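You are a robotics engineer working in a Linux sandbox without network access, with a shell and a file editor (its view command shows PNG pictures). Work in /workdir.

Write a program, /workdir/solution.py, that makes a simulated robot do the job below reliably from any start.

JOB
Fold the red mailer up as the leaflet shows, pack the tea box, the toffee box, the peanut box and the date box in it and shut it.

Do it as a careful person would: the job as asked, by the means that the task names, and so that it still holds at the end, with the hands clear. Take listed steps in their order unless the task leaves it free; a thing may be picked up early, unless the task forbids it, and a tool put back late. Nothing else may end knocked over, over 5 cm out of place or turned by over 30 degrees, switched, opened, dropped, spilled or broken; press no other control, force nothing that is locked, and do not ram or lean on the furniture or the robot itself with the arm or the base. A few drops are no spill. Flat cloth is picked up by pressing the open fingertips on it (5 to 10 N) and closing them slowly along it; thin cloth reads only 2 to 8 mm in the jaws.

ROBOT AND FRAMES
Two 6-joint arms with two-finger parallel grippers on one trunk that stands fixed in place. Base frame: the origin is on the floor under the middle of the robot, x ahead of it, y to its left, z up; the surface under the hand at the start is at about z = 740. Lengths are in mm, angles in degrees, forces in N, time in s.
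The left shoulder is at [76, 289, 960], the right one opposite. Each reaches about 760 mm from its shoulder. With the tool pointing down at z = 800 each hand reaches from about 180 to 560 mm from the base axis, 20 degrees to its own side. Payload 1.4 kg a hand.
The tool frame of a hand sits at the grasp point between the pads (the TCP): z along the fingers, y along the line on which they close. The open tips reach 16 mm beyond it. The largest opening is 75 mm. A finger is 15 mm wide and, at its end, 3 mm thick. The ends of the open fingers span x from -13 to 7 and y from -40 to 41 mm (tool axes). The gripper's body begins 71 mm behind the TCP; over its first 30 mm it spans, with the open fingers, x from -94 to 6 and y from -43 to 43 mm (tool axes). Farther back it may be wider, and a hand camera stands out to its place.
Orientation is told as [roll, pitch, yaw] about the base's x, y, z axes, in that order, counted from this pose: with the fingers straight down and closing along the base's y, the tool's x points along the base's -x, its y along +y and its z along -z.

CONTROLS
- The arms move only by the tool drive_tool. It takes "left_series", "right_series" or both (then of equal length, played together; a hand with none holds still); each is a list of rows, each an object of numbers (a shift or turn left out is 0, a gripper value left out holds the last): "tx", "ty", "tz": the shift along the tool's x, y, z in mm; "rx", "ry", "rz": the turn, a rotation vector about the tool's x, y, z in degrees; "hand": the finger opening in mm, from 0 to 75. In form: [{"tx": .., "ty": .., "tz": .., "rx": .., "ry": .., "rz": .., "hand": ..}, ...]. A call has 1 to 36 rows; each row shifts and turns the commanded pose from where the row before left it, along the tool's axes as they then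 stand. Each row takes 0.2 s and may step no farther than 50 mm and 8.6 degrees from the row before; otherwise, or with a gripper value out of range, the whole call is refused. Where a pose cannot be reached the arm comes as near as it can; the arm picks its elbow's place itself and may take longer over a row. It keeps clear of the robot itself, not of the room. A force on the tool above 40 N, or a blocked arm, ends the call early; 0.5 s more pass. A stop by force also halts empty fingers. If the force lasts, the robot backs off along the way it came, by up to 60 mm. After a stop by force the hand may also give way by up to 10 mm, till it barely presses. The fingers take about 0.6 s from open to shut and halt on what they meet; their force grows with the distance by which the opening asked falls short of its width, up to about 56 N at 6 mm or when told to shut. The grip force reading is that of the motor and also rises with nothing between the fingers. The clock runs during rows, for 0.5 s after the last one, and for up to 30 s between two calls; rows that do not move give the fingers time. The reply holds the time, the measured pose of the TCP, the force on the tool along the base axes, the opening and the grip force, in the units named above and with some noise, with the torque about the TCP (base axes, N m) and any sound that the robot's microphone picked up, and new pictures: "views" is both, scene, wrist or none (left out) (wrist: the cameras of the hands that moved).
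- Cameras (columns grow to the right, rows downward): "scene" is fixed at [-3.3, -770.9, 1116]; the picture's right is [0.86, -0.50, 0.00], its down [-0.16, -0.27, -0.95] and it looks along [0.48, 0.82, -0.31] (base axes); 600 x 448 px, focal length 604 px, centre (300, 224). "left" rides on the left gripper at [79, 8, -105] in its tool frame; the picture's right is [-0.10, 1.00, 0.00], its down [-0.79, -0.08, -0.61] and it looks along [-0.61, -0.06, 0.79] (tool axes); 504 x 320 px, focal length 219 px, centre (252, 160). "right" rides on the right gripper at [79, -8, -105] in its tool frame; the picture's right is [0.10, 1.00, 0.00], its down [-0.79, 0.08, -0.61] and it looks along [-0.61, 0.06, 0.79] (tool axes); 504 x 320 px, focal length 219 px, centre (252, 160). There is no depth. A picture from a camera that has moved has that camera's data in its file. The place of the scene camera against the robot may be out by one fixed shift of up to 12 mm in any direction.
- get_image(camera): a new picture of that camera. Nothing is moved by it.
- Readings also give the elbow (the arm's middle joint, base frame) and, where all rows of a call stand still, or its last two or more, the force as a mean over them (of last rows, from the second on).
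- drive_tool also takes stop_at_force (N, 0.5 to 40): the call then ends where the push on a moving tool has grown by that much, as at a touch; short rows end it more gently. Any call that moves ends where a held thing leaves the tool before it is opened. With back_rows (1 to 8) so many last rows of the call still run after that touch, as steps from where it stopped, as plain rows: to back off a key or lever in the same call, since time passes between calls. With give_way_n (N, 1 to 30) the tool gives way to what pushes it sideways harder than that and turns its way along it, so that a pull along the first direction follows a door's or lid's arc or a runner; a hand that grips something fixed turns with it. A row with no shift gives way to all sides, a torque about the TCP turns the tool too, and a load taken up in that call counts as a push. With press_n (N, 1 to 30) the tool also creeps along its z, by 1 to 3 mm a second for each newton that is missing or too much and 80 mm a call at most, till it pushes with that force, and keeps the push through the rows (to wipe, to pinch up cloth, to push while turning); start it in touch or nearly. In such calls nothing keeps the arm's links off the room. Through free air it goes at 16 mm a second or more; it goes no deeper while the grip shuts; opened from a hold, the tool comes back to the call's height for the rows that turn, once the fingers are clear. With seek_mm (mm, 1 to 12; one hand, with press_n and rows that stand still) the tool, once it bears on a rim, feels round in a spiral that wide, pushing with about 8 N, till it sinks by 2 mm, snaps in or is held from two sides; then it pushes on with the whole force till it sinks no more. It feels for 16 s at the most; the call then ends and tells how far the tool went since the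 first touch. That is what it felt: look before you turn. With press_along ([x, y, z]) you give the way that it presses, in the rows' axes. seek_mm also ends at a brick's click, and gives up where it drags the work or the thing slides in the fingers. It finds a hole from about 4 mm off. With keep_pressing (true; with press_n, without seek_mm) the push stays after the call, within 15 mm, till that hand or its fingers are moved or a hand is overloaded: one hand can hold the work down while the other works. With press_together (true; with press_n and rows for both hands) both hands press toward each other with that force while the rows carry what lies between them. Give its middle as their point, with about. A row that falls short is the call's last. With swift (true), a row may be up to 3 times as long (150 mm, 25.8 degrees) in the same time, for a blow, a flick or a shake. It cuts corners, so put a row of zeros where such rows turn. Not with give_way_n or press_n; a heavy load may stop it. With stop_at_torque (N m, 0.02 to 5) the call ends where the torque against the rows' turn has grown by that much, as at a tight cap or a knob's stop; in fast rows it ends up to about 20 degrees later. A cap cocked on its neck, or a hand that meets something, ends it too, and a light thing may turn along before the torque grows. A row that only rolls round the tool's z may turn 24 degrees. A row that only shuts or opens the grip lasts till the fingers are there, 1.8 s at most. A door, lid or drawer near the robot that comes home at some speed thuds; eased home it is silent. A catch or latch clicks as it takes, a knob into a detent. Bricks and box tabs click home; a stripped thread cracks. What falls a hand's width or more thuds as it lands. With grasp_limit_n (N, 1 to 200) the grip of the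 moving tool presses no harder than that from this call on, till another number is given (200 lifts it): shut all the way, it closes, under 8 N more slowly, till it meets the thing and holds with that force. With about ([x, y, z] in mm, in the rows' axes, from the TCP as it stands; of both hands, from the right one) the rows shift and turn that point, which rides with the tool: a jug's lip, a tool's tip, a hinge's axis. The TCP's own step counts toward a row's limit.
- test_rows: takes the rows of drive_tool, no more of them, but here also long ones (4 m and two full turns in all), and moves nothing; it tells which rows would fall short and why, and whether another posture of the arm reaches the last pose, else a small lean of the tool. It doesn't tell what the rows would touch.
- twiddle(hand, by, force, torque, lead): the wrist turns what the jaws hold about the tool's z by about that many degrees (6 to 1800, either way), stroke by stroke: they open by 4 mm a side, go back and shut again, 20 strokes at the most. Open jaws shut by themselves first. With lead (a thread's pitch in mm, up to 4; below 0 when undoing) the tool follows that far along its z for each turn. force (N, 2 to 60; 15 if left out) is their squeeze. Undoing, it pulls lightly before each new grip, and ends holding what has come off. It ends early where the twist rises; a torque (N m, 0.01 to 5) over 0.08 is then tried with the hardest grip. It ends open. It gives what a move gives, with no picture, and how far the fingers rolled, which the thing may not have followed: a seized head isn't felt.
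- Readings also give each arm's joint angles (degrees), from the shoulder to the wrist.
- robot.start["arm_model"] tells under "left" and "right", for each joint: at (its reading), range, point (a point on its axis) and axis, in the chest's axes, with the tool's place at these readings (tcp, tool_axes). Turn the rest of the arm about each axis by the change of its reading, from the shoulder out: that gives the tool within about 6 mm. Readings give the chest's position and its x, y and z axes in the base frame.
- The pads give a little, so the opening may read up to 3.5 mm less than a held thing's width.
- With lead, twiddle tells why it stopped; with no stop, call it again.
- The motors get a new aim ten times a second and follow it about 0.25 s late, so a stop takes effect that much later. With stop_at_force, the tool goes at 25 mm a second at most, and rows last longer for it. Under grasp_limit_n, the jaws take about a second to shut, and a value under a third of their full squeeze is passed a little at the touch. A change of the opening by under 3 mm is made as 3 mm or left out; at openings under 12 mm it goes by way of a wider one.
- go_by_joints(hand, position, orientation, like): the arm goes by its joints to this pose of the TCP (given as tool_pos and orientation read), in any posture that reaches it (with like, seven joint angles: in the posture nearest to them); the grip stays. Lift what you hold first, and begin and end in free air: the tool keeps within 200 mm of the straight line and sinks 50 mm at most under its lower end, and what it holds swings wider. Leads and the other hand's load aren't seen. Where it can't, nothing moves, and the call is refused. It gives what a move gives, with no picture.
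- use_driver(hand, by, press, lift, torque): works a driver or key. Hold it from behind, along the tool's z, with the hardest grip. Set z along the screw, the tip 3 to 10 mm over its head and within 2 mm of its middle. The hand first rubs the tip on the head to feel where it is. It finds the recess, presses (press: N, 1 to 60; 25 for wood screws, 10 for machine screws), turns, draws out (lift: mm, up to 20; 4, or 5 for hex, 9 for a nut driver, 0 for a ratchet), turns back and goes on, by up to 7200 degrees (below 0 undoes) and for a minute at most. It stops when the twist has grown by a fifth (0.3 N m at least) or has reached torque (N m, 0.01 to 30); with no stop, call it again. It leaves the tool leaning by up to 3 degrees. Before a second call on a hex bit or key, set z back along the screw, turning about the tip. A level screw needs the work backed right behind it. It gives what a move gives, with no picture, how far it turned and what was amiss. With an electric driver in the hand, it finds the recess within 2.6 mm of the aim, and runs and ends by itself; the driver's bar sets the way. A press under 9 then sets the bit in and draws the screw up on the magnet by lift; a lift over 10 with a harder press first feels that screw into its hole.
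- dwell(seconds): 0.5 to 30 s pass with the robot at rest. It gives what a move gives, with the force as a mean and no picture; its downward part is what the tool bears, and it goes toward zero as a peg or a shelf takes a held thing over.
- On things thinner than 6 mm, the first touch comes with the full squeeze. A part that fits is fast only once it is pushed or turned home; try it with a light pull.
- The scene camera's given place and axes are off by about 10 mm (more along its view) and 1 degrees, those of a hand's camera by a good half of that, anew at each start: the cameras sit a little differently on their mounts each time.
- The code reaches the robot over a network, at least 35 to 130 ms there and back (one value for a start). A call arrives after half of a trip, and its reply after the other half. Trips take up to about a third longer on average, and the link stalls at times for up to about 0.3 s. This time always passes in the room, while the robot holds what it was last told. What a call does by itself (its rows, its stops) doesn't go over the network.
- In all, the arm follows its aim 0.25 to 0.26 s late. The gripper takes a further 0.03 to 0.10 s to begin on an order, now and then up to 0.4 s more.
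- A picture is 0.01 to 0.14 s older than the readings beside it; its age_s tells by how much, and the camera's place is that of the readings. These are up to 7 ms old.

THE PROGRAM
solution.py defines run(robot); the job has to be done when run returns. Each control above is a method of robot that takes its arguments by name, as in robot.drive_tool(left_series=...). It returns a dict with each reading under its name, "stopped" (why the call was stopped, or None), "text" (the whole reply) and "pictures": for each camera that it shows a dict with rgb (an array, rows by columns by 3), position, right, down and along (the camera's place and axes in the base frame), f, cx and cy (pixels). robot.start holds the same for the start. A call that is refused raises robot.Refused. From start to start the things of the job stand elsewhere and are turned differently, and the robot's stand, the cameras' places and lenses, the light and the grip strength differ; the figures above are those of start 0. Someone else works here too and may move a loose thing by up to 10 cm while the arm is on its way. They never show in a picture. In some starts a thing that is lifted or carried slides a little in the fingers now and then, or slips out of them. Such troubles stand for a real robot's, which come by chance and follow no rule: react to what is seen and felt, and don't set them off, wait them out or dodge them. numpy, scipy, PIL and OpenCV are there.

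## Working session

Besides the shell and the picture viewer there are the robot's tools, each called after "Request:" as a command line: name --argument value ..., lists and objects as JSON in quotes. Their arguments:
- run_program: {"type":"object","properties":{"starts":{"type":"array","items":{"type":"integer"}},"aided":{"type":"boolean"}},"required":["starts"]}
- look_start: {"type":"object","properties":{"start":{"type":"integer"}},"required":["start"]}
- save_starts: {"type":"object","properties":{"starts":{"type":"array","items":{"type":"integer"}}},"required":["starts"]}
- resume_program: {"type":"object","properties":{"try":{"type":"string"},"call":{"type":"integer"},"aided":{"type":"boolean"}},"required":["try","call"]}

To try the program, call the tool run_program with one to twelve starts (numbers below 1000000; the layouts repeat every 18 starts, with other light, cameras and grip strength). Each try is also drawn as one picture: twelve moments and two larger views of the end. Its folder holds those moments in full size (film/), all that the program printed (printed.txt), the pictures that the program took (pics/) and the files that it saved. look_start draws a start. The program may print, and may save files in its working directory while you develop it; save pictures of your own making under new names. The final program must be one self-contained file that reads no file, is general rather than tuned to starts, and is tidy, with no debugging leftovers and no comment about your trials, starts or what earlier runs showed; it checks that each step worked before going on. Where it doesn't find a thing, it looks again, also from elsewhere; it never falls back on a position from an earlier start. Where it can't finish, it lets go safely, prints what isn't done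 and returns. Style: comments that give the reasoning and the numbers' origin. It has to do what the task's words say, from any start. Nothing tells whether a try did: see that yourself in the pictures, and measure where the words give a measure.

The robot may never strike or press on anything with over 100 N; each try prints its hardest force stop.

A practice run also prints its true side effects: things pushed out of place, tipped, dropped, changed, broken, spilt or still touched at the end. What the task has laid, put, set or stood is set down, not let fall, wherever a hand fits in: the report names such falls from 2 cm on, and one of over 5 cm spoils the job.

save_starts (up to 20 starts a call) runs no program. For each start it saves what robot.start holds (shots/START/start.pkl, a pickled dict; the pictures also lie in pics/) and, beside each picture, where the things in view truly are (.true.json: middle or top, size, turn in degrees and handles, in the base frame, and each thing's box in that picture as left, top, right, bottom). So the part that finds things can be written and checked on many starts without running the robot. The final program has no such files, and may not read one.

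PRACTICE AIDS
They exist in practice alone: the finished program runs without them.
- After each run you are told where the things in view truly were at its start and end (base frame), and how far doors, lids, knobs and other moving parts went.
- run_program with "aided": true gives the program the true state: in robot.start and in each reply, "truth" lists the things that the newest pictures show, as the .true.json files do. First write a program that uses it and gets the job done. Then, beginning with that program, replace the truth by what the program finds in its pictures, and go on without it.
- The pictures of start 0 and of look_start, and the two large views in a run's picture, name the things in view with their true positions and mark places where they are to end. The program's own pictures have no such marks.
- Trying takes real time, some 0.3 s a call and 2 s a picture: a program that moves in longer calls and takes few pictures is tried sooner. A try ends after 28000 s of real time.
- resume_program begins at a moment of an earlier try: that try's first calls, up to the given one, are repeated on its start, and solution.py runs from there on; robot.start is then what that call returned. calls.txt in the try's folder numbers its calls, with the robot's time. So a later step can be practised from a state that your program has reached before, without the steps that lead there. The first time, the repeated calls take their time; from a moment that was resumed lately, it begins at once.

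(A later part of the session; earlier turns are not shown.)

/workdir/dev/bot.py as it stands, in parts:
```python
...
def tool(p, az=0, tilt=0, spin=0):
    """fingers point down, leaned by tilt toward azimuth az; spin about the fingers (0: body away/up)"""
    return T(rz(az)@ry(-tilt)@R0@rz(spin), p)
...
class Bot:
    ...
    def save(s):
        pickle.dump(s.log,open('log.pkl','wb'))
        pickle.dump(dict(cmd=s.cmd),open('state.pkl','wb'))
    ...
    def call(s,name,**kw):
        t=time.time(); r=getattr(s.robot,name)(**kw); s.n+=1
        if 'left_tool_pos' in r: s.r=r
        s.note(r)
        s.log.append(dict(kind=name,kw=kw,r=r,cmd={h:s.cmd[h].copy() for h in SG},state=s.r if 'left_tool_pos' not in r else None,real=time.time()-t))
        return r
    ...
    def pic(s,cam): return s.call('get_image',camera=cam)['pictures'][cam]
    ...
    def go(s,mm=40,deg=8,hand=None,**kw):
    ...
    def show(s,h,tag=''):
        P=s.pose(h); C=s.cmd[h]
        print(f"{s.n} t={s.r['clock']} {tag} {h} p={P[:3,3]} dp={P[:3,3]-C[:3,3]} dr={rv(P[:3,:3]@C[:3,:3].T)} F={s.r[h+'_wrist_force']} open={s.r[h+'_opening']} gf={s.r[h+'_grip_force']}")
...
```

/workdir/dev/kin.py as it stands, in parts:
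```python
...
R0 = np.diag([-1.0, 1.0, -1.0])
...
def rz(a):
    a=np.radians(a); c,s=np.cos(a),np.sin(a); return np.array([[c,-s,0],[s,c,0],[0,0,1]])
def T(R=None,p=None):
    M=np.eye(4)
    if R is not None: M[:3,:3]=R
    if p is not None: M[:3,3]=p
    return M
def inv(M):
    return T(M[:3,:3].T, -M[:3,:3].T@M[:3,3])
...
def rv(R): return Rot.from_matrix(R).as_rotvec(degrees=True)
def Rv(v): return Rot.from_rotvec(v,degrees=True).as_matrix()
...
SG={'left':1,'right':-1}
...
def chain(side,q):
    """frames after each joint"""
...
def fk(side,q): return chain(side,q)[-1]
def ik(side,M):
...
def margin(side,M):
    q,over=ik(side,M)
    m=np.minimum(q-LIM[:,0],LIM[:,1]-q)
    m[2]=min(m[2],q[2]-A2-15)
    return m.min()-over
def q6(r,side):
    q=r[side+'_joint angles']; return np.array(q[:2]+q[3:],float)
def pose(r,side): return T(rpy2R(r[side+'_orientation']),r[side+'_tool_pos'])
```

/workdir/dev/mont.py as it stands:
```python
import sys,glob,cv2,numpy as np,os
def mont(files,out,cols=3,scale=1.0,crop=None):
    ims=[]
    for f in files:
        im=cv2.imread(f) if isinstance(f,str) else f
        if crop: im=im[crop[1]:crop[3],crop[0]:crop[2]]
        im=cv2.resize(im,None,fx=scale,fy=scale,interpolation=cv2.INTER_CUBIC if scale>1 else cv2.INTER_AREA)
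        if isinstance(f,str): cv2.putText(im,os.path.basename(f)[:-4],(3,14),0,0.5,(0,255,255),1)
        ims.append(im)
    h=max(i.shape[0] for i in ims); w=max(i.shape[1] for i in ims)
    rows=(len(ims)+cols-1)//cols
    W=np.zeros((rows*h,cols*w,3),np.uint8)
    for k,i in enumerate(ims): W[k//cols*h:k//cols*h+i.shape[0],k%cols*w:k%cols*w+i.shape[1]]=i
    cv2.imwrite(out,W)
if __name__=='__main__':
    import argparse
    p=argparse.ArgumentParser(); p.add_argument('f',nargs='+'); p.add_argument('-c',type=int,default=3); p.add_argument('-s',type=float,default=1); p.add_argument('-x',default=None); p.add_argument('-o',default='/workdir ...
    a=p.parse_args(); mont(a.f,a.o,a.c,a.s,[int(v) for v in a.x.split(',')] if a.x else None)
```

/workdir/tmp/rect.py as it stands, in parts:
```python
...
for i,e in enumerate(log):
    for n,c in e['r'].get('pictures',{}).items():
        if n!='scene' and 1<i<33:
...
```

View /workdir/tmp/m.png

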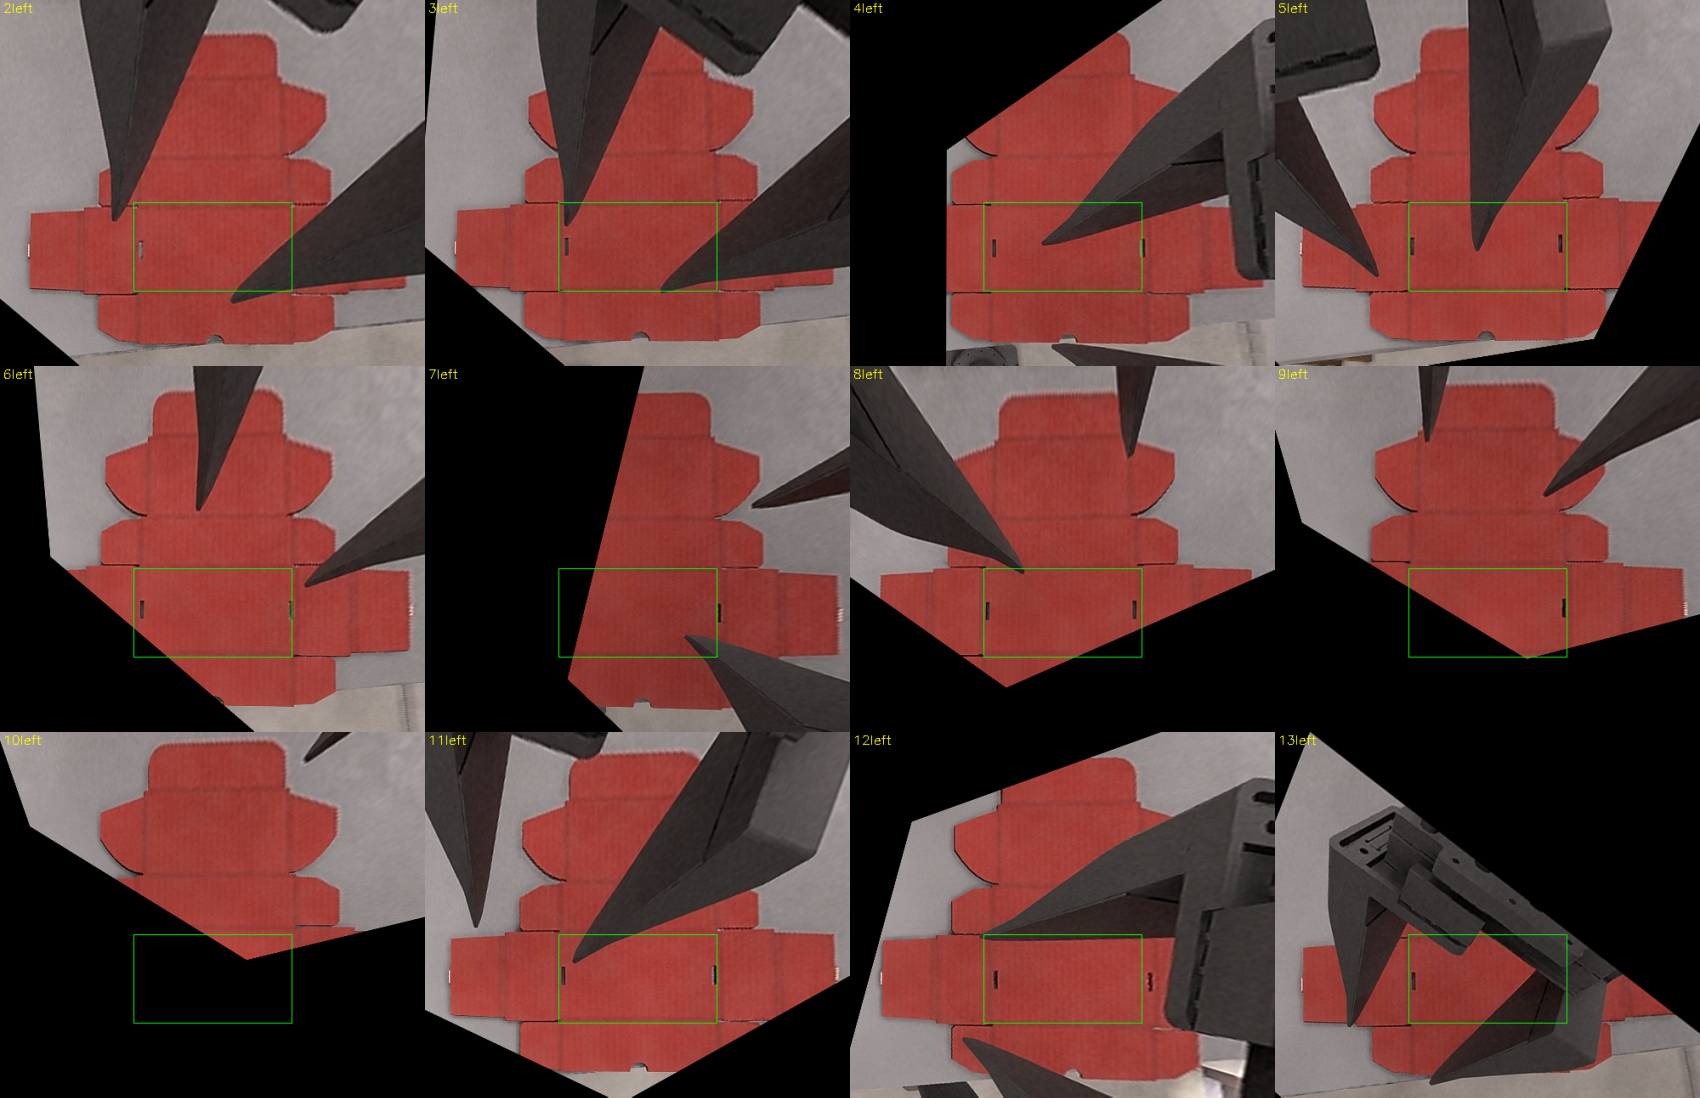

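```bash
cd /workdir; cat > tmp/piv.py <<'E'
import json,numpy as np,pickle,collections
from scipy.optimize import least_squares
D=[]
for s in range(18):
    seen={}
    for c in ['scene','left','right']:
        for t in json.load(open(f'shots/{s}/pics/000_{c}.true.json'))['things']: seen[t['name']]=t
    if s==17:
        for e in pickle.load(open('runs/003_start17/log.pkl','rb')):
            for t in e['r'].get('truth',[]): seen[t['name']]=t
    D.append(seen)
obs=[]
for s,d in enumerate(D):
    for n,t in d.items():
        if not n.startswith('red'): continue
        sg=-1 if 'left' in n else 1
        nn=n.replace('red mailer','').replace('left ','').replace('right ','')
        for k in ['centre','pivot','top']:
            if k in t: obs.append((s,nn+' '+k,sg,t[k][:2]))
        for h in t.get('handles',[]): obs.append((s,nn+' handle',sg,h[:2]))
keys=sorted({o[1] for o in obs})
x0=np.array([[*d['red mailer']['centre'][:2],np.radians(d['red mailer']['yaw'])] for d in D]).ravel()
def f(x):
    P=x[:54].reshape(18,3); K=x[54:].reshape(-1,2); r=[]
    for s,k,sg,p in obs:
        u,v=K[keys.index(k)]; u*=sg; c,sn=np.cos(P[s,2]),np.sin(P[s,2])
        r+=[P[s,0]+c*u-sn*v-p[0],P[s,1]+sn*u+c*v-p[1]]
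    r+=list(K[keys.index(' centre')]*100)+[K[keys.index(' front wall pivot')][0]*100]
    return r
o=least_squares(f,np.r_[x0,np.zeros(2*len(keys))])
for k,v in zip(keys,o.x[54:].reshape(-1,2)): print(k,v.round(2),sum(b[1]==k for b in obs))
P=o.x[:54].reshape(18,3); P[:,2]=np.degrees(P[:,2]); np.save('tmp/poses.npy',P); print(P[17],np.std(o.fun))
E
python3 tmp/piv.py
```

```text
 back ear centre [112.47  80.47] 18
 back ear handle [129.47  76.79] 18
 back ear pivot [89.9  82.79] 18
 back wall centre [6.00e-02 8.22e+01] 13
 back wall pivot [2.000e-02 5.149e+01] 13
 centre [0. 0.] 18
 front ear centre [112.52 -80.58] 28
 front ear handle [129.32 -76.7 ] 28
 front ear pivot [ 89.97 -82.78] 28
 front wall centre [-1.000e-02 -8.169e+01] 13
 front wall pivot [ -0.   -51.59] 13
 inner wall centre [1.908e+02 1.700e-01] 25
 inner wall handle [2.1327e+02 1.0000e-02] 25
 inner wall pivot [1.6113e+02 1.0000e-02] 25
 inside top [-0.01  4.08] 18
 lid centre [-5.0000e-02  1.6239e+02] 8
 lid pivot [  0.12 112.39] 8
 lid wing centre [104.21 162.63] 17
 lid wing handle [125.97 172.44] 17
 lid wing pivot [ 81.97 160.83] 17
 outer wall centre [1.2403e+02 1.2000e-01] 27
 outer wall pivot [93.24  0.12] 27
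 tuck flap centre [8.0000e-02 2.3932e+02] 6
 tuck flap handle [4.0000e-02 2.5832e+02] 6
 tuck flap pivot [-3.0000e-02  2.1199e+02] 6
 wall top centre [1.5787e+02 1.1000e-01] 24
 wall top pivot [ 1.5436e+02 -1.0000e-02] 24
[432.26230886  24.56215552 -90.17214589] 0.2688303211420229
```

```bash
cd /workdir; cat > tmp/rect2.py <<'E'
import sys; sys.path.insert(0,'dev')
from kin import *
from mont import mont
import pickle,cv2
from scipy.optimize import least_squares
from scipy.ndimage import map_coordinates
np.set_printoptions(precision=1,suppress=True,linewidth=170)
log=pickle.load(open('runs/003_start17/log.pkl','rb'))
def camT(c): return T(np.array([c['right'],c['down'],c['along']]).T,c['position'])
B=T(rz(-90.17),[432.26,24.56,740])
half=[(0,-102),(9,-111.8),(90,-111.8),(90,-109),(118,-109),(135,-95),(135,-60),(128,-53),(125,-50),(154,-50),(161,-47.5),(218,-45),(218,45),(161,47.5),(154,50),(125,50),(128,53),(135,60),(135,95),(118,109),(92,110),(86,114),(106,127),(120,147),(126,165),(126,188),(84,207),(76,213),(76,250),(72,260),(60,266.6),(0,266.6)]
def redness(rgb):
    a=rgb.astype('f4'); return (a[...,0]-0.5*(a[...,1]+a[...,2]))
def proj(C,c,P):
    Q=(P-C[:3,3])@C[:3,:3]
    return np.stack([Q[...,0]/Q[...,2]*c['f']+c['cx']-.5,Q[...,1]/Q[...,2]*c['f']+c['cy']-.5],-1),Q[...,2]
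def samples(half):
    P=[];N=[]
    for sg in (1,-1):
        H=np.array(half,float)
        for a,b in zip(H[:-1],H[1:]):
            L=np.linalg.norm(b-a); n=max(1,int(L/3)); d=(b-a)/L
            for t in (np.arange(n)+.5)/n:
                p=a+t*(b-a); P.append([p[0]*sg,p[1],3]); N.append([d[1]*sg,-d[0],0])
    return np.array(P),np.array(N)
def align(c,C,P,N):
    red=redness(c['rgb']); gray=c['rgb'].astype('f4').max(-1)
    fing=cv2.dilate(cv2.erode((gray<85).astype('u1'),np.ones((5,5))),np.ones((11,11)))
    for R in (14,8,4,3,2):
        p,z=proj(C,c,P); p2,_=proj(C,c,P+np.cross(N,[0,0,1])); t=p2-p; t/=np.linalg.norm(t,axis=1)[:,None]
        n=np.stack([t[:,1],-t[:,0]],1); n*=np.sign(((proj(C,c,P+N)[0]-p)*n).sum(1))[:,None]
        s=np.arange(-R,R+.01,.5); X=p[:,None]+s[None,:,None]*n[:,None]
        ok=(z>10)&(X[...,0].min(1)>1)&(X[...,0].max(1)<502)&(X[...,1].min(1)>1)&(X[...,1].max(1)<318)
        v=map_coordinates(red,[X[...,1],X[...,0]],order=1); 
        ok&=map_coordinates(fing,[p[:,1],p[:,0]],order=0)==0
        g=v[:,:-2]-v[:,2:]; k=g.argmax(1); ok&=(g.max(1)>20)&(k>0)&(k<g.shape[1]-1); k=np.clip(k,1,g.shape[1]-2); i=np.arange(len(k))
        d=(g[i,k-1]-g[i,k+1])/(2*(g[i,k-1]-2*g[i,k]+g[i,k+1])-1e-9)
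        q=p+(s[k+1]+d*.5)[:,None]*n
        def f(x):
            C2=C@T(Rv(x[:3]),x[3:]); return np.r_[((proj(C2,c,P[ok])[0]-q[ok])*n[ok]).sum(1),x[:3]*.05,x[3:]*.02]
        o=least_squares(f,np.zeros(6),loss='cauchy',f_scale=max(.5,R/6)); C=C@T(Rv(o.x[:3]),o.x[3:])
    return C,ok.sum(),np.median(abs(o.fun)),fing
if __name__=='__main__':
  import os
  if os.path.exists('tmp/half.py'): exec(open('tmp/half.py').read())
  P,N=samples(half); k=4
  v,u=np.mgrid[275:-120:-1/k,-230:230:1/k]; G=np.stack([u,v,3+0*u],-1)
  acc=0;W=0;out=[]
  for i,e in enumerate(log):
    for n,c in e['r'].get('pictures',{}).items():
        if n!='scene' and 1<i<33:
            C0=inv(B)@camT(c); C,m,res,fing=align(c,C0,P,N)
            D=C@inv(C0); tcp=inv(B)@pose(e['r'],n)
            print(i,n,m,round(res,2),'rot',B[:3,:3]@rv(D[:3,:3]),'tcp',B[:3,:3]@((D@tcp)[:3,3]-tcp[:3,3]),q6(e['r'],n))
            out.append((n,q6(e['r'],n),B@C,camT(c),res))
            p,z=proj(C,c,G); p=p.astype('f4'); p[z<5]=-9
            im=cv2.remap(c['rgb'],p[...,0],p[...,1],cv2.INTER_CUBIC).astype('f4')
            w=cv2.remap((1-fing).astype('f4'),p[...,0],p[...,1],cv2.INTER_LINEAR)*(C[2,3]/np.linalg.norm(G-C[:3,3],axis=-1))**3*(150/np.maximum(z,50))**3*(res<.6)
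            w=w**2; acc=acc+im*w[...,None]; W=W+w
  im=(acc+acc[:,::-1])/((W+W[:,::-1])[...,None]+1e-12)
  im=im.clip(0,255).astype('u1')[...,::-1].copy()
  pickle.dump(out,open('tmp/al.pkl','wb'))
  for a in range(0,230,10):
      cv2.line(im,((a+230)*k,0),((a+230)*k,8),(0,0,0)); cv2.putText(im,str(a),((a+230)*k-10,22),0,.4,(0,0,0))
      for b in range(-120,280,10): cv2.circle(im,((a+230)*k,(275-b)*k),1,(0,255,255),-1)
  for b in range(-120,280,10): cv2.putText(im,str(b),(455*k-20,(275-b)*k+4),0,.4,(0,0,0))
  H=np.array(half); 
  for p in H: cv2.circle(im,(int((p[0]+230)*k),int((275-p[1])*k)),3,(0,255,0),1)
  cv2.imwrite('tmp/m.png',im[:,220*k:])
E
python3 tmp/rect2.py
```

```text
2 left 286 0.25 rot [ 1.5 -2.   0.5] tcp [-3.4 -3.4 -0.5] [32.  24.2 93.3 62.2 89.9 -2.5]
3 left 222 0.32 rot [ 1.5 -1.7  0.4] tcp [-4.8 -1.6 -0.6] [34.4 37.4 84.4 58.1 90.  -0.4]
4 left 176 0.29 rot [ 2.2 -1.5  0.2] tcp [-1.6  1.3  2.6] [ 39.1  37.1  90.6  52.7  89.9 -45.5]
5 left 257 0.31 rot [ 1.6 -1.4 -0.3] tcp [-2.8 -6.  -2.2] [30.  36.8 91.1 52.2 90.  44.6]
6 left 242 0.26 rot [ 1.8 -1.   1.4] tcp [-6.1 -3.8 -0.3] [35.9 32.3 93.6 34.8 90.7  1.2]
7 left 206 0.19 rot [ 1.4 -0.8  0.9] tcp [-1.9  6.4  1.4] [ 42.   31.  106.3  13.6  93.5 -53.7]
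8 left 182 0.16 rot [ 0.8 -1.3 -0.2] tcp [-4.7 -1.6 -1.1] [ 31.3  30.4 107.   12.9  88.3  56.6]
9 left 188 0.26 rot [ 0.9 -0.9  0.1] tcp [-5.4 -3.9 -1.9] [26.7 39.1 87.3 28.3 90.2  1.5]
10 left 161 0.24 rot [ 1.9 -0.4  1.5] tcp [-7.6 -6.3 -2.2] [23.5 43.6 82.7 18.8 89.3 -1. ]
11 left 256 0.17 rot [ 1.7 -0.9 -0.1] tcp [-4.3 -5.6  2.5] [18.7 42.6 80.8 56.7 89.6 -1.2]
12 left 194 0.18 rot [ 2.  -0.9  0.4] tcp [0.7 3.3 4.3] [ 24.7  35.5  93.   52.1  89.7 -75.1]
13 left 107 0.18 rot [ 2.4 -0.4 -0.5] tcp [ 1.4 -4.5  2.6] [30.7 44.9 83.4 71.4 91.5 -4.2]
14 left 316 0.22 rot [ 1.7 -0.3  0.6] tcp [-4.7  0.5 -0.8] [ 18.6  21.9 120.4   6.3  65.1 -34. ]
15 left 329 0.19 rot [ 2.1 -0.3  0.3] tcp [-2.1  2.3 -0.9] [ 16.1  26.4 111.3  21.8  54.9 -57. ]
16 left 325 0.25 rot [ 0.6 -1.8  0.2] tcp [-1.  -3.6 -1.9] [ 44.7  20.2 117.9  19.6 110.5  40.5]
18 right 259 0.28 rot [-2.9 -1.8  3.7] tcp [ 8.4  1.  -2.5] [38.3 30.7 83.7 65.4 90.   3.4]
19 right 197 0.26 rot [-2.9 -1.8  3.9] tcp [ 5.7 -0.8 -5.4] [39.6 44.7 71.9 63.5 89.9  4.6]
20 right 125 0.16 rot [-3.5 -1.   4. ] tcp [12.5 -0.5  4.4] [ 44.4  44.2  78.6  57.9  90.1 -40.5]
21 right 220 0.19 rot [-3.2 -0.6  4.3] tcp [ 2.8 -2.6 -3.9] [35.7 43.1 80.5 57.2 90.  50.3]
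22 right 217 0.28 rot [-4.4 -1.5  2.3] tcp [ 7.1  0.8 -1.8] [41.  39.  82.8 39.  92.2  6. ]
23 right 186 0.17 rot [-3.7 -2.1  2.3] tcp [ 6.4  0.7 -0.6] [ 46.9  37.7  95.4  18.   96.  -49.5]
24 right 186 0.14 rot [-3.8 -1.4  3.3] tcp [ 1.7 -8.7 -8.4] [37.2 35.6 98.8 16.1 91.2 61.6]
25 right 177 0.28 rot [-3.7 -1.2  2.6] tcp [ 5.9 -0.2 -3.5] [32.2 44.7 77.5 32.7 92.7  6.3]
26 right 145 0.15 rot [-5.  -1.   1.4] tcp [ 4.3  2.1 -2.9] [28.8 48.5 74.  22.7 92.2  3.3]
27 right 213 0.19 rot [-3.2 -0.8  4.6] tcp [ 7.2  1.7 -2.6] [24.9 47.3 72.7 60.5 90.3  4.8]
28 right 167 0.18 rot [-2.3 -0.5  3.8] tcp [8.2 6.5 0.2] [ 30.9  40.5  85.2  54.9  90.1 -68.9]
29 right 95 0.13 rot [-1.   1.7  4.9] tcp [13.4 -1.2  1.1] [36.5 51.4 71.5 76.9 89.9  1.5]
30 right 308 0.24 rot [-3.9 -2.2  1.8] tcp [ 6.9  3.5 -2.6] [ 25.8  25.4 116.2   4.4  69.1 -27.3]
31 right 292 0.2 rot [-3.1 -2.6  2.2] tcp [ 7.9  5.4 -1.7] [ 23.2  28.9 107.9  18.4  57.6 -49.6]
32 right 323 0.28 rot [-4.2 -1.4  2.8] tcp [ 7.2 -4.9 -2.8] [ 50.   27.2 107.1  25.1 112.5  45.8]
```

View /workdir/tmp/m.png

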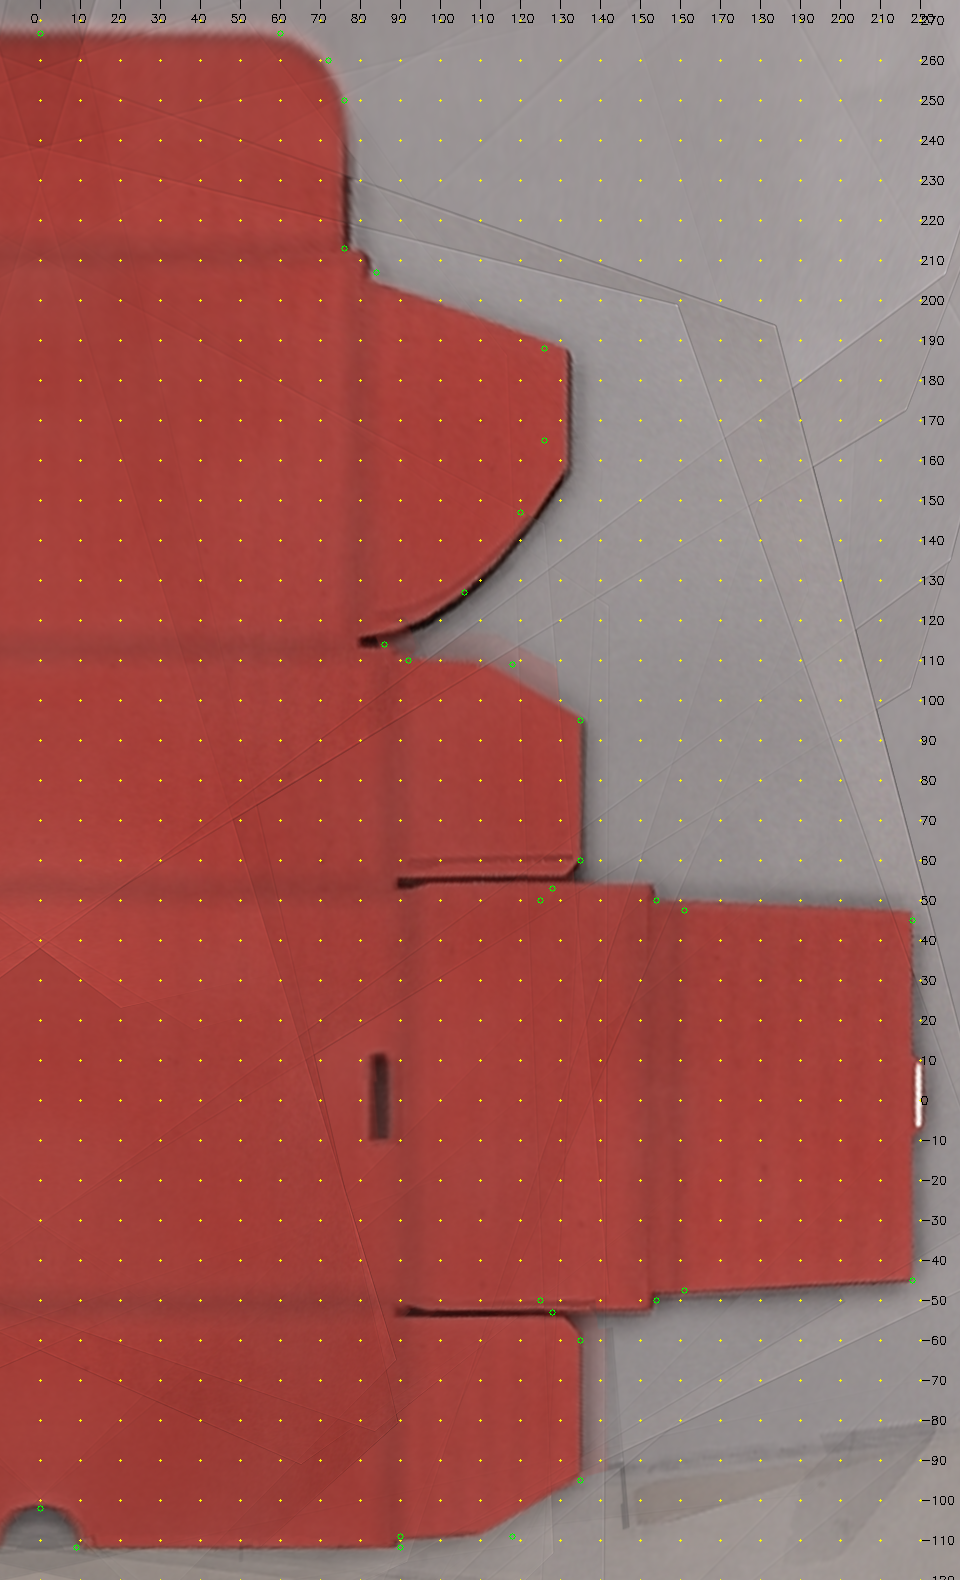

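```bash
cd /workdir; cat > tmp/half.py <<'E'
half=[(0,-101.8),(7,-104.6),(10,-111.8),(90,-111.8),(90,-110.3),(110,-109.7),(135,-95),(135,-59),(131,-55),(131,-53),(153,-53),(154,-49.3),(161,-49),(218,-46),(218,46),(161,49),(154,49.3),(153,53),(131,53),(131,55),(135,59),(135,95),(110,109.7),(90,110.3),(86,114.5),(93,117),(102,122.5),(112,131.5),(122,143.5),(132,157),(132,186.5),(83,204),(82,211.5),(76,212),(76,248),(73,257),(67,263.5),(58,266.6),(0,266.6)]
E
python3 tmp/rect2.py | cut -c1-30 | tr '\n' ' '
cat > tmp/fit.py <<'E'
import sys; sys.path.insert(0,'dev')
from kin import *
import pickle
from scipy.optimize import least_squares
np.set_printoptions(precision=2,suppress=True,linewidth=170)
out=pickle.load(open('tmp/al.pkl','rb'))
def grav(side,q):
    F=chain(side,q)
    pts=[(1,F[1]@[0,0,132,1],1.24),(2,F[2]@[-55,0,120,1],0.85),(3,F[3]@[0,0,55,1],.46),(4,F[4]@[0,0,30,1],.35),(5,F[5]@[0,0,90,1],.6)]
    s=SG[side]; ax=[-s*F[0][:3,2],F[1][:3,1],F[2][:3,1],F[3][:3,1],-s*F[4][:3,0],-s*F[5][:3,2]]
    return np.array([sum(np.cross(p[:3]-F[j][:3,3],[0,0,-9.81e-3*m])@ax[j] for k,p,m in pts if k>=j) for j in range(6)])
for side in SG:
    D=[o for o in out if o[0]==side]
    for mode in (0,1):
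        def model(x,o):
            q=o[1]; X=inv(fk(side,q))@o[3]
            qq=q+x[:6]+(x[12:18]*grav(side,q) if mode else 0)
            return fk(side,qq)@X@T(Rv(x[6:9]),x[9:12])
        def f(x):
            r=[]
            for o in D:
                E=inv(model(x,o))@o[2]; r+=list(rv(E[:3,:3])/.2)+list((E@[0,0,150,1])[:3]-[0,0,150])
            return np.r_[r,x[:6]/3,x[6:9]/.6,x[9:12]/4,x[12:]/1]
        o=least_squares(f,np.zeros(18),loss='soft_l1')
        R=o.fun[:len(D)*6].reshape(-1,6)*[.2,.2,.2,1,1,1]
        print(side,mode,o.x,'\n rms',R.std(0))
    for d,r in zip(D,R): print(r,d[1],grav(side,d[1]))
E
python3 tmp/fit.py
```

```text
2 left 354 0.18 rot [ 1.7 -2.  3 left 320 0.24 rot [ 1.8 -1.6 4 left 214 0.21 rot [ 2.1 -1.7 5 left 313 0.2 rot [ 1.3 -1.2  6 left 315 0.23 rot [ 1.4 -1.  7 left 241 0.15 rot [ 1.3 -0.8 8 left 223 0.15 rot [ 1.  -1.2 9 left 237 0.21 rot [ 1.1 -0.9 10 left 206 0.18 rot [ 1.6 -0. 11 left 323 0.21 rot [ 1.6 -1. 12 left 281 0.19 rot [ 2.2 -1. 13 left 144 0.18 rot [ 2.  -2. 14 left 369 0.26 rot [ 1.6 -0. 15 left 362 0.24 rot [ 2.  -0. 16 left 363 0.27 rot [ 0.5 -1. 18 right 331 0.22 rot [-2.9 -1 19 right 258 0.15 rot [-3.1 -1 20 right 166 0.24 rot [-2.7 -1 21 right 257 0.15 rot [-3.1 -0 22 right 294 0.25 rot [-4.  -1 23 right 224 0.14 rot [-3.6 -2 24 right 233 0.17 rot [-4.  -1 25 right 215 0.17 rot [-3.8 -1 26 right 196 0.16 rot [-4.9 -1 27 right 274 0.19 rot [-3.1 -1 28 right 253 0.25 rot [-2.4 -0 29 right 113 0.13 rot [-1.6 -0 30 right 363 0.24 rot [-3.8 -2 31 right 316 0.19 rot [-2.9 -2 32 right 347 0.26 rot [-4.2 -1 left 0 [ 1.04  0.19  0.36 -1.03  2.26  1.05  0.26 -0.19 -0.05 -2.8  -0.19 -4.98  0.    0.    0.    0.    0.    0.  ] 
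 rms [0.27 0.35 0.26 1.41 1.42 1.45]
left 1 [ 0.98 -0.73 -0.66 -0.78  2.29  1.    0.26 -0.23 -0.07 -3.15 -1.34 -3.2  -0.    0.07  0.22  0.34 -0.3   0.  ] 
 rms [0.21 0.33 0.27 1.44 1.2  1.23]
[-0.26  0.69 -0.12 -2.24  1.14  1.34] [32.  24.2 93.3 62.2 89.9 -2.5] [ 0.    7.55  4.5   0.01  0.   -0.  ]
[ 0.05  0.42 -0.09 -0.47 -0.63 -0.1 ] [34.4 37.4 84.4 58.1 90.  -0.4] [ 0.    8.94  4.41  0.   -0.    0.  ]
[ 0.5   0.08 -0.27  0.05 -0.03  0.37] [ 39.1  37.1  90.6  52.7  89.9 -45.5] [ 0.    8.75  4.25 -0.01  0.    0.  ]
[ 0.35 -0.14  0.13  0.01 -1.81 -0.67] [30.  36.8 91.1 52.2 90.  44.6] [ 0.    8.72  4.25 -0.    0.    0.  ]
[ 0.14  0.28 -0.06  0.62 -0.48  0.15] [35.9 32.3 93.6 34.8 90.7  1.2] [ 0.    8.82  4.83  0.52 -0.01 -0.  ]
[-0.03 -0.41 -0.12  2.3  -2.85 -3.2 ] [ 42.   31.  106.3  13.6  93.5 -53.7] [ 0.    8.53  4.69  0.76 -0.03 -0.  ]
[ 0.01 -0.55  0.47  2.95 -0.3   1.12] [ 31.3  30.4 107.   12.9  88.3  56.6] [ 0.    8.47  4.7   0.78  0.02 -0.  ]
[-0.33 -0.13 -0.06 -0.83  0.27  0.61] [26.7 39.1 87.3 28.3 90.2  1.5] [ 0.    9.67  4.97  0.67 -0.    0.  ]
[ 0.05  0.04  0.4  -0.51  0.23 -0.76] [23.5 43.6 82.7 18.8 89.3 -1. ] [ 0.   10.34  5.2   0.9   0.01 -0.  ]
[-0.12 -0.09 -0.33 -2.69  0.51 -1.76] [18.7 42.6 80.8 56.7 89.6 -1.2] [ 0.    9.42  4.37 -0.    0.    0.  ]
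[-0.02  0.05 -0.6   0.03  0.73 -0.59] [ 24.7  35.5  93.   52.1  89.7 -75.1] [ 0.    8.55  4.22 -0.02  0.    0.  ]
[ 0.05  0.49  0.06 -1.29  0.42  0.6 ] [30.7 44.9 83.4 71.4 91.5 -4.2] [ 0.    8.98  3.71 -0.53 -0.02  0.  ]
[ 0.03 -0.15  0.18  0.17  0.58 -0.2 ] [ 18.6  21.9 120.4   6.3  65.1 -34. ] [0.   7.27 4.49 0.79 0.23 0.  ]
[-0.02  0.08  0.15  0.89  1.23 -0.35] [ 16.1  26.4 111.3  21.8  54.9 -57. ] [0.   7.73 4.42 0.51 0.34 0.  ]
[-0.22 -0.33  0.17  0.97 -2.43  2.  ] [ 44.7  20.2 117.9  19.6 110.5  40.5] [ 0.    7.05  4.47  0.58 -0.21  0.  ]
right 0 [ 0.99  1.47 -1.63  0.98  2.59 -3.04  0.08 -0.42 -0.34 -1.32  2.84  2.1   0.    0.    0.    0.    0.    0.  ] 
 rms [0.3  0.3  0.31 1.99 1.93 1.5 ]
right 1 [ 0.94  1.41 -2.71  1.14  2.54 -3.06  0.11 -0.43 -0.39 -1.    1.67  3.65 -0.   -0.02  0.22  0.44 -0.37  0.  ] 
 rms [0.21 0.31 0.35 1.8  1.7  1.3 ]
[-0.31 -0.54  0.29  0.94  0.71  0.93] [38.3 30.7 83.7 65.4 90.   3.4] [ 0.    8.34  4.54  0.01  0.   -0.  ]
[ 0.17 -0.22  0.02  0.52 -0.91  0.34] [39.6 44.7 71.9 63.5 89.9  4.6] [ 0.    9.75  4.5  -0.    0.    0.  ]
[ 0.43 -0.19  0.65 -2.15 -0.96 -0.44] [ 44.4  44.2  78.6  57.9  90.1 -40.5] [ 0.    9.57  4.37 -0.02 -0.   -0.  ]
[ 0.16 -0.03 -0.19  0.79 -1.74 -1.46] [35.7 43.1 80.5 57.2 90.  50.3] [ 0.    9.44  4.35 -0.02  0.    0.  ]
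[ 0.12 -0.26 -0.07 -1.52 -0.6   0.35] [41.  39.  82.8 39.  92.2  6. ] [ 0.    9.62  4.93  0.52 -0.02  0.  ]
[-0.1   0.41  0.15 -1.4  -4.92 -4.2 ] [ 46.9  37.7  95.4  18.   96.  -49.5] [ 0.    9.4   4.84  0.76 -0.06  0.  ]
[ 0.12  0.7  -0.26 -4.03 -0.1   0.41] [37.2 35.6 98.8 16.1 91.2 61.6] [ 0.    9.15  4.81  0.77 -0.01  0.  ]
[-0.17 -0.03  0.39  0.52  0.3   0.75] [32.2 44.7 77.5 32.7 92.7  6.3] [ 0.   10.31  5.07  0.67 -0.03 -0.  ]
[ 0.1  -0.31 -0.41  1.96  1.09 -0.49] [28.8 48.5 74.  22.7 92.2  3.3] [ 0.   10.88  5.29  0.9  -0.02  0.  ]
[-0.38  0.02 -0.27  3.5   0.96  0.75] [24.9 47.3 72.7 60.5 90.3  4.8] [ 0.    9.91  4.43 -0.01 -0.    0.  ]
[-0.22  0.28  0.69 -0.64  1.53 -0.56] [ 30.9  40.5  85.2  54.9  90.1 -68.9] [ 0.    9.14  4.3  -0.02 -0.    0.  ]
[ 0.06  0.13  0.13 -0.16  1.06 -0.69] [36.5 51.4 71.5 76.9 89.9  1.5] [ 0.    9.68  3.85 -0.53  0.   -0.  ]
[ 0.09  0.07 -0.35  1.37  0.26 -0.04] [ 25.8  25.4 116.2   4.4  69.1 -27.3] [ 0.    7.79  4.59  0.85  0.19 -0.  ]
[-0.   -0.07 -0.4   0.16  1.17  0.17] [ 23.2  28.9 107.9  18.4  57.6 -49.6] [ 0.    8.17  4.56  0.62  0.31 -0.  ]
[-0.17  0.31  0.04 -1.87 -2.87  1.51] [ 50.   27.2 107.1  25.1 112.5  45.8] [ 0.    7.99  4.58  0.54 -0.23  0.  ]
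```

```bash
cd /workdir; cat >> dev/bot.py <<'E'
CAL17={'left':np.array([1.0,0.0,0.3,-0.9,2.27,1.03]),'right':np.array([0.97,1.3,-1.7,1.1,2.57,-3.05])}
def toread(h,M,cal):
    q,_=ik(h,M); return fk(h,q-cal[h])
def totrue(h,M,cal):
    q,_=ik(h,M); return fk(h,q+cal[h])
E
cat > solution.py <<'E'
import sys; sys.path.insert(0,'/workdir/dev')
from bot import *
def run(robot):
    b=Bot(robot)
    try:
        c=robot.start['pictures']['scene']; print(c['position'],c['along'],c['f'])
        p=np.array(c['position'])+np.array(c['along'])*480; print(p)
        az=np.degrees(np.arctan2(c['along'][1],c['along'][0])); print(az)
        b.go(right=tool([300,-400,900],0,0))
        for a,op in [(180,0),(180,75),(90,75),(90,0),(0,0),(0,75)]:
            for tilt in (0,):
              R=rz(az+a)@R0
              M=T(R,p+[0,0,-70]+R[:,0]*44); print(ik('left',M))
              if margin('left',M)<0: continue
              b.go(left=toread('left',M,CAL17),hand={'left':op}); b.call('dwell',seconds=0.5); b.pic('scene'); b.pic('left'); b.show('left')
    finally: b.save()
E
```

```text
(no output)
```

Request:
run_program --starts '[17]'

```text
start 17: the program ran to its end; ended at 22 s after 25 calls; force stops 0; side effects: none; picture: runs/004_start17/film.png
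truly, at the start (base frame, mm): red mailer middle [432.0, 25.0, 741.0], turned -90.0 degrees; tea box middle [442.0, 459.0, 749.0], turned -10.0 degrees; red mailer inside top [436.0, 25.0, 743.0], turned -90.0 degrees; toffee box middle [561.0, 333.0, 749.0], turned 17.0 degrees; peanut box middle [483.0, -364.0, 749.0], turned -113.0 degrees; date box middle [665.0, -302.0, 749.0], turned 169.0 degrees; red mailer left front ear middle [352.0, 137.0, 741.0], turned to -0.0 degrees (shut 90.0, open 0.0); red mailer front wall middle [351.0, 25.0, 741.0], turned to 0.0 degrees (shut 90.0, open 0.0); red mailer left outer wall middle [433.0, 149.0, 741.0], turned to -0.0 degrees (shut 90.0, open 0.0); red mailer left wall top middle [433.0, 182.0, 741.0], turned to -0.0 degrees (shut 90.0, open 0.0); red mailer left inner wall middle [433.0, 215.0, 741.0], turned to -0.0 degrees (shut 90.0, open 0.0); red mailer left back ear middle [513.0, 137.0, 741.0], turned to 0.0 degrees (shut 90.0, open 0.0); red mailer right front ear middle [351.0, -88.0, 741.0], turned to -0.0 degrees (shut 90.0, open 0.0); red mailer back wall middle [514.0, 24.0, 741.0], turned to -0.0 degrees (shut 90.0, open 0.0); red mailer right outer wall middle [432.0, -99.0, 741.0], turned to -0.0 degrees (shut 90.0, open 0.0); red mailer left lid wing middle [595.0, 128.0, 741.0], turned to 0.0 degrees (shut 90.0, open 0.0)
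truly, at the end (base frame, mm): red mailer middle [432.0, 25.0, 741.0], turned -90.0 degrees; tea box middle [442.0, 459.0, 749.0], turned -10.0 degrees; red mailer inside top [436.0, 25.0, 743.0], turned -90.0 degrees; toffee box middle [561.0, 333.0, 749.0], turned 17.0 degrees; peanut box middle [483.0, -364.0, 749.0], turned -113.0 degrees; date box middle [665.0, -302.0, 749.0], turned 169.0 degrees; red mailer right inner wall middle [432.0, -166.0, 741.0], turned to -0.0 degrees (shut 90.0, open 0.0); red mailer right wall top middle [432.0, -133.0, 741.0], turned to -0.0 degrees (shut 90.0, open 0.0); red mailer right front ear middle [351.0, -88.0, 741.0], turned to -0.0 degrees (shut 90.0, open 0.0); red mailer left inner wall middle [433.0, 215.0, 741.0], turned to -0.0 degrees (shut 90.0, open 0.0); red mailer right outer wall middle [432.0, -99.0, 741.0], turned to -0.0 degrees (shut 90.0, open 0.0); red mailer left wall top middle [433.0, 182.0, 741.0], turned to -0.0 degrees (shut 90.0, open 0.0); red mailer left front ear middle [352.0, 137.0, 741.0], turned to -0.0 degrees (shut 90.0, open 0.0); red mailer right back ear middle [512.0, -88.0, 741.0], turned to 0.0 degrees (shut 90.0, open 0.0); red mailer left outer wall middle [433.0, 149.0, 741.0], turned to -0.0 degrees (shut 90.0, open 0.0)
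truly, parts that move: red mailer left front ear turns from 90 (shut) to 0 (open) degrees: -0 at the start, -0 to -0 on the way, -0 at the end; red mailer front wall turns from 90 (shut) to 0 (open) degrees: 0 at the start, 0 to 0 on the way, 0 at the end; red mailer left outer wall turns from 90 (shut) to 0 (open) degrees: -0 at the start, -0 to -0 on the way, -0 at the end; red mailer left wall top turns from 90 (shut) to 0 (open) degrees: -0 at the start, -0 to -0 on the way, -0 at the end; red mailer left inner wall turns from 90 (shut) to 0 (open) degrees: -0 at the start, -0 to -0 on the way, -0 at the end; red mailer left back ear turns from 90 (shut) to 0 (open) degrees: 0 at the start, 0 to 0 on the way, 0 at the end; red mailer right front ear turns from 90 (shut) to 0 (open) degrees: -0 at the start, -0 to -0 on the way, -0 at the end; red mailer back wall turns from 90 (shut) to 0 (open) degrees: -0 at the start, -0 to -0 on the way, -0 at the end
[  63.7  877.4 1080.8] [ 0.4 -0.9 -0.3] 615.4
[267.8 465.  944.2]
-63.66480424131196
(array([-38.4,   3.9, 125.5,  50.7,  90. ,  77.9]), 0)
5 t=6.0  left p=[286.4 423.8 879.2] dp=[-0.7  0.9  1.8] dr=[ 0.3 -0.2 -0.2] F=[-0.8, 0.3, 0.6] open=0.0 gf=40.0
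(array([-38.4,   3.9, 125.5,  50.7,  90. ,  77.9]), 0)
9 t=8.5  left p=[286.2 423.1 877.2] dp=[-0.9  0.2 -0.2] dr=[ 0.  0. -0.] F=[0.8, 0.2, 0.0] open=74.9 gf=0.1
(array([-38.4,   3.9, 125.5,  50.7,  90. , -12.1]), 0)
13 t=12.6  left p=[228.1 443.3 874.7] dp=[-0.1  0.5 -0.9] dr=[-0.1  0.1  0.3] F=[1.3, 1.4, -0.3] open=74.9 gf=0.1
(array([-38.4,   3.9, 125.5,  50.7,  90. , -12.1]), 0)
17 t=14.9  left p=[228.5 443.3 875. ] dp=[ 0.3  0.5 -0.6] dr=[-0.  -0.1 -0. ] F=[0.6, 0.5, 0.5] open=0.0 gf=40.8
(array([ -38.4,    3.9,  125.5,   50.7,   90. , -102.1]), 0)
21 t=19.0  left p=[248.4 501.4 872.5] dp=[ 0.3 -0.3 -1.3] dr=[-0.1  0.  -0.1] F=[2.2, 0.8, -0.9] open=0.0 gf=40.0
(array([ -38.4,    3.9,  125.5,   50.7,   90. , -102.1]), 0)
25 t=21.5  left p=[248.  501.4 872.5] dp=[-0.1 -0.3 -1.3] dr=[-0.1  0.1 -0.2] F=[-0.6, -1.0, -0.6] open=74.9 gf=0.1
```

```bash
cd /workdir; cat > tmp/gr.py <<'E'
import sys; sys.path.insert(0,'dev')
from bot import *
from mont import mont
import cv2
log=pickle.load(open('runs/004_start17/log.pkl','rb'))
def camT(c): return T(np.array([c['right'],c['down'],c['along']]).T,c['position'])
ims=[]
for e in log[1:]:
    c=e['r'].get('pictures',{}).get('scene')
    if c is None: continue
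    M=totrue('left',pose(e['state'],'left'),CAL17); C=inv(M)@camT(c)
    k=2.2
    z,a=np.mgrid[-230:30:1/k,-130:110:1/k]
    side=abs(C[1,3])>abs(C[0,3])
    G=np.stack([a,0*a,z],-1) if side else np.stack([0*a,a+10,z],-1)
    Q=(G-C[:3,3])@C[:3,:3]
    im=cv2.remap(c['rgb'],(Q[...,0]/Q[...,2]*c['f']+c['cx']-.5).astype('f4'),(Q[...,1]/Q[...,2]*c['f']+c['cy']-.5).astype('f4'),cv2.INTER_CUBIC)
    im=(255*(im/255.)**.6).astype('u1')[...,::-1].copy()
    o=130 if side else 120
    for x in range(-120,110,20):
        cv2.putText(im,str(x),(int((x+o)*k)-10,12),0,.35,(0,0,255))
        for y in range(-220,30,20): cv2.circle(im,(int((x+o)*k),int((y+230)*k)),1 if x or y else 3,(0,255,255),-1); cv2.putText(im,str(y),(0,int((y+230)*k)+4),0,.35,(0,0,255))
    ims.append(im); print(C[:3,3])
mont(ims,'tmp/m.png',3)
E
python3 tmp/gr.py
```

```text
[-503.5    0.7 -203.5]
[-503.7   -0.4 -206.3]
[ -45.7  459.3 -208. ]
[ -43.6  459.7 -207.6]
[ 416.3   -1.1 -208.2]
[ 416.2   -1.9 -208.2]
```

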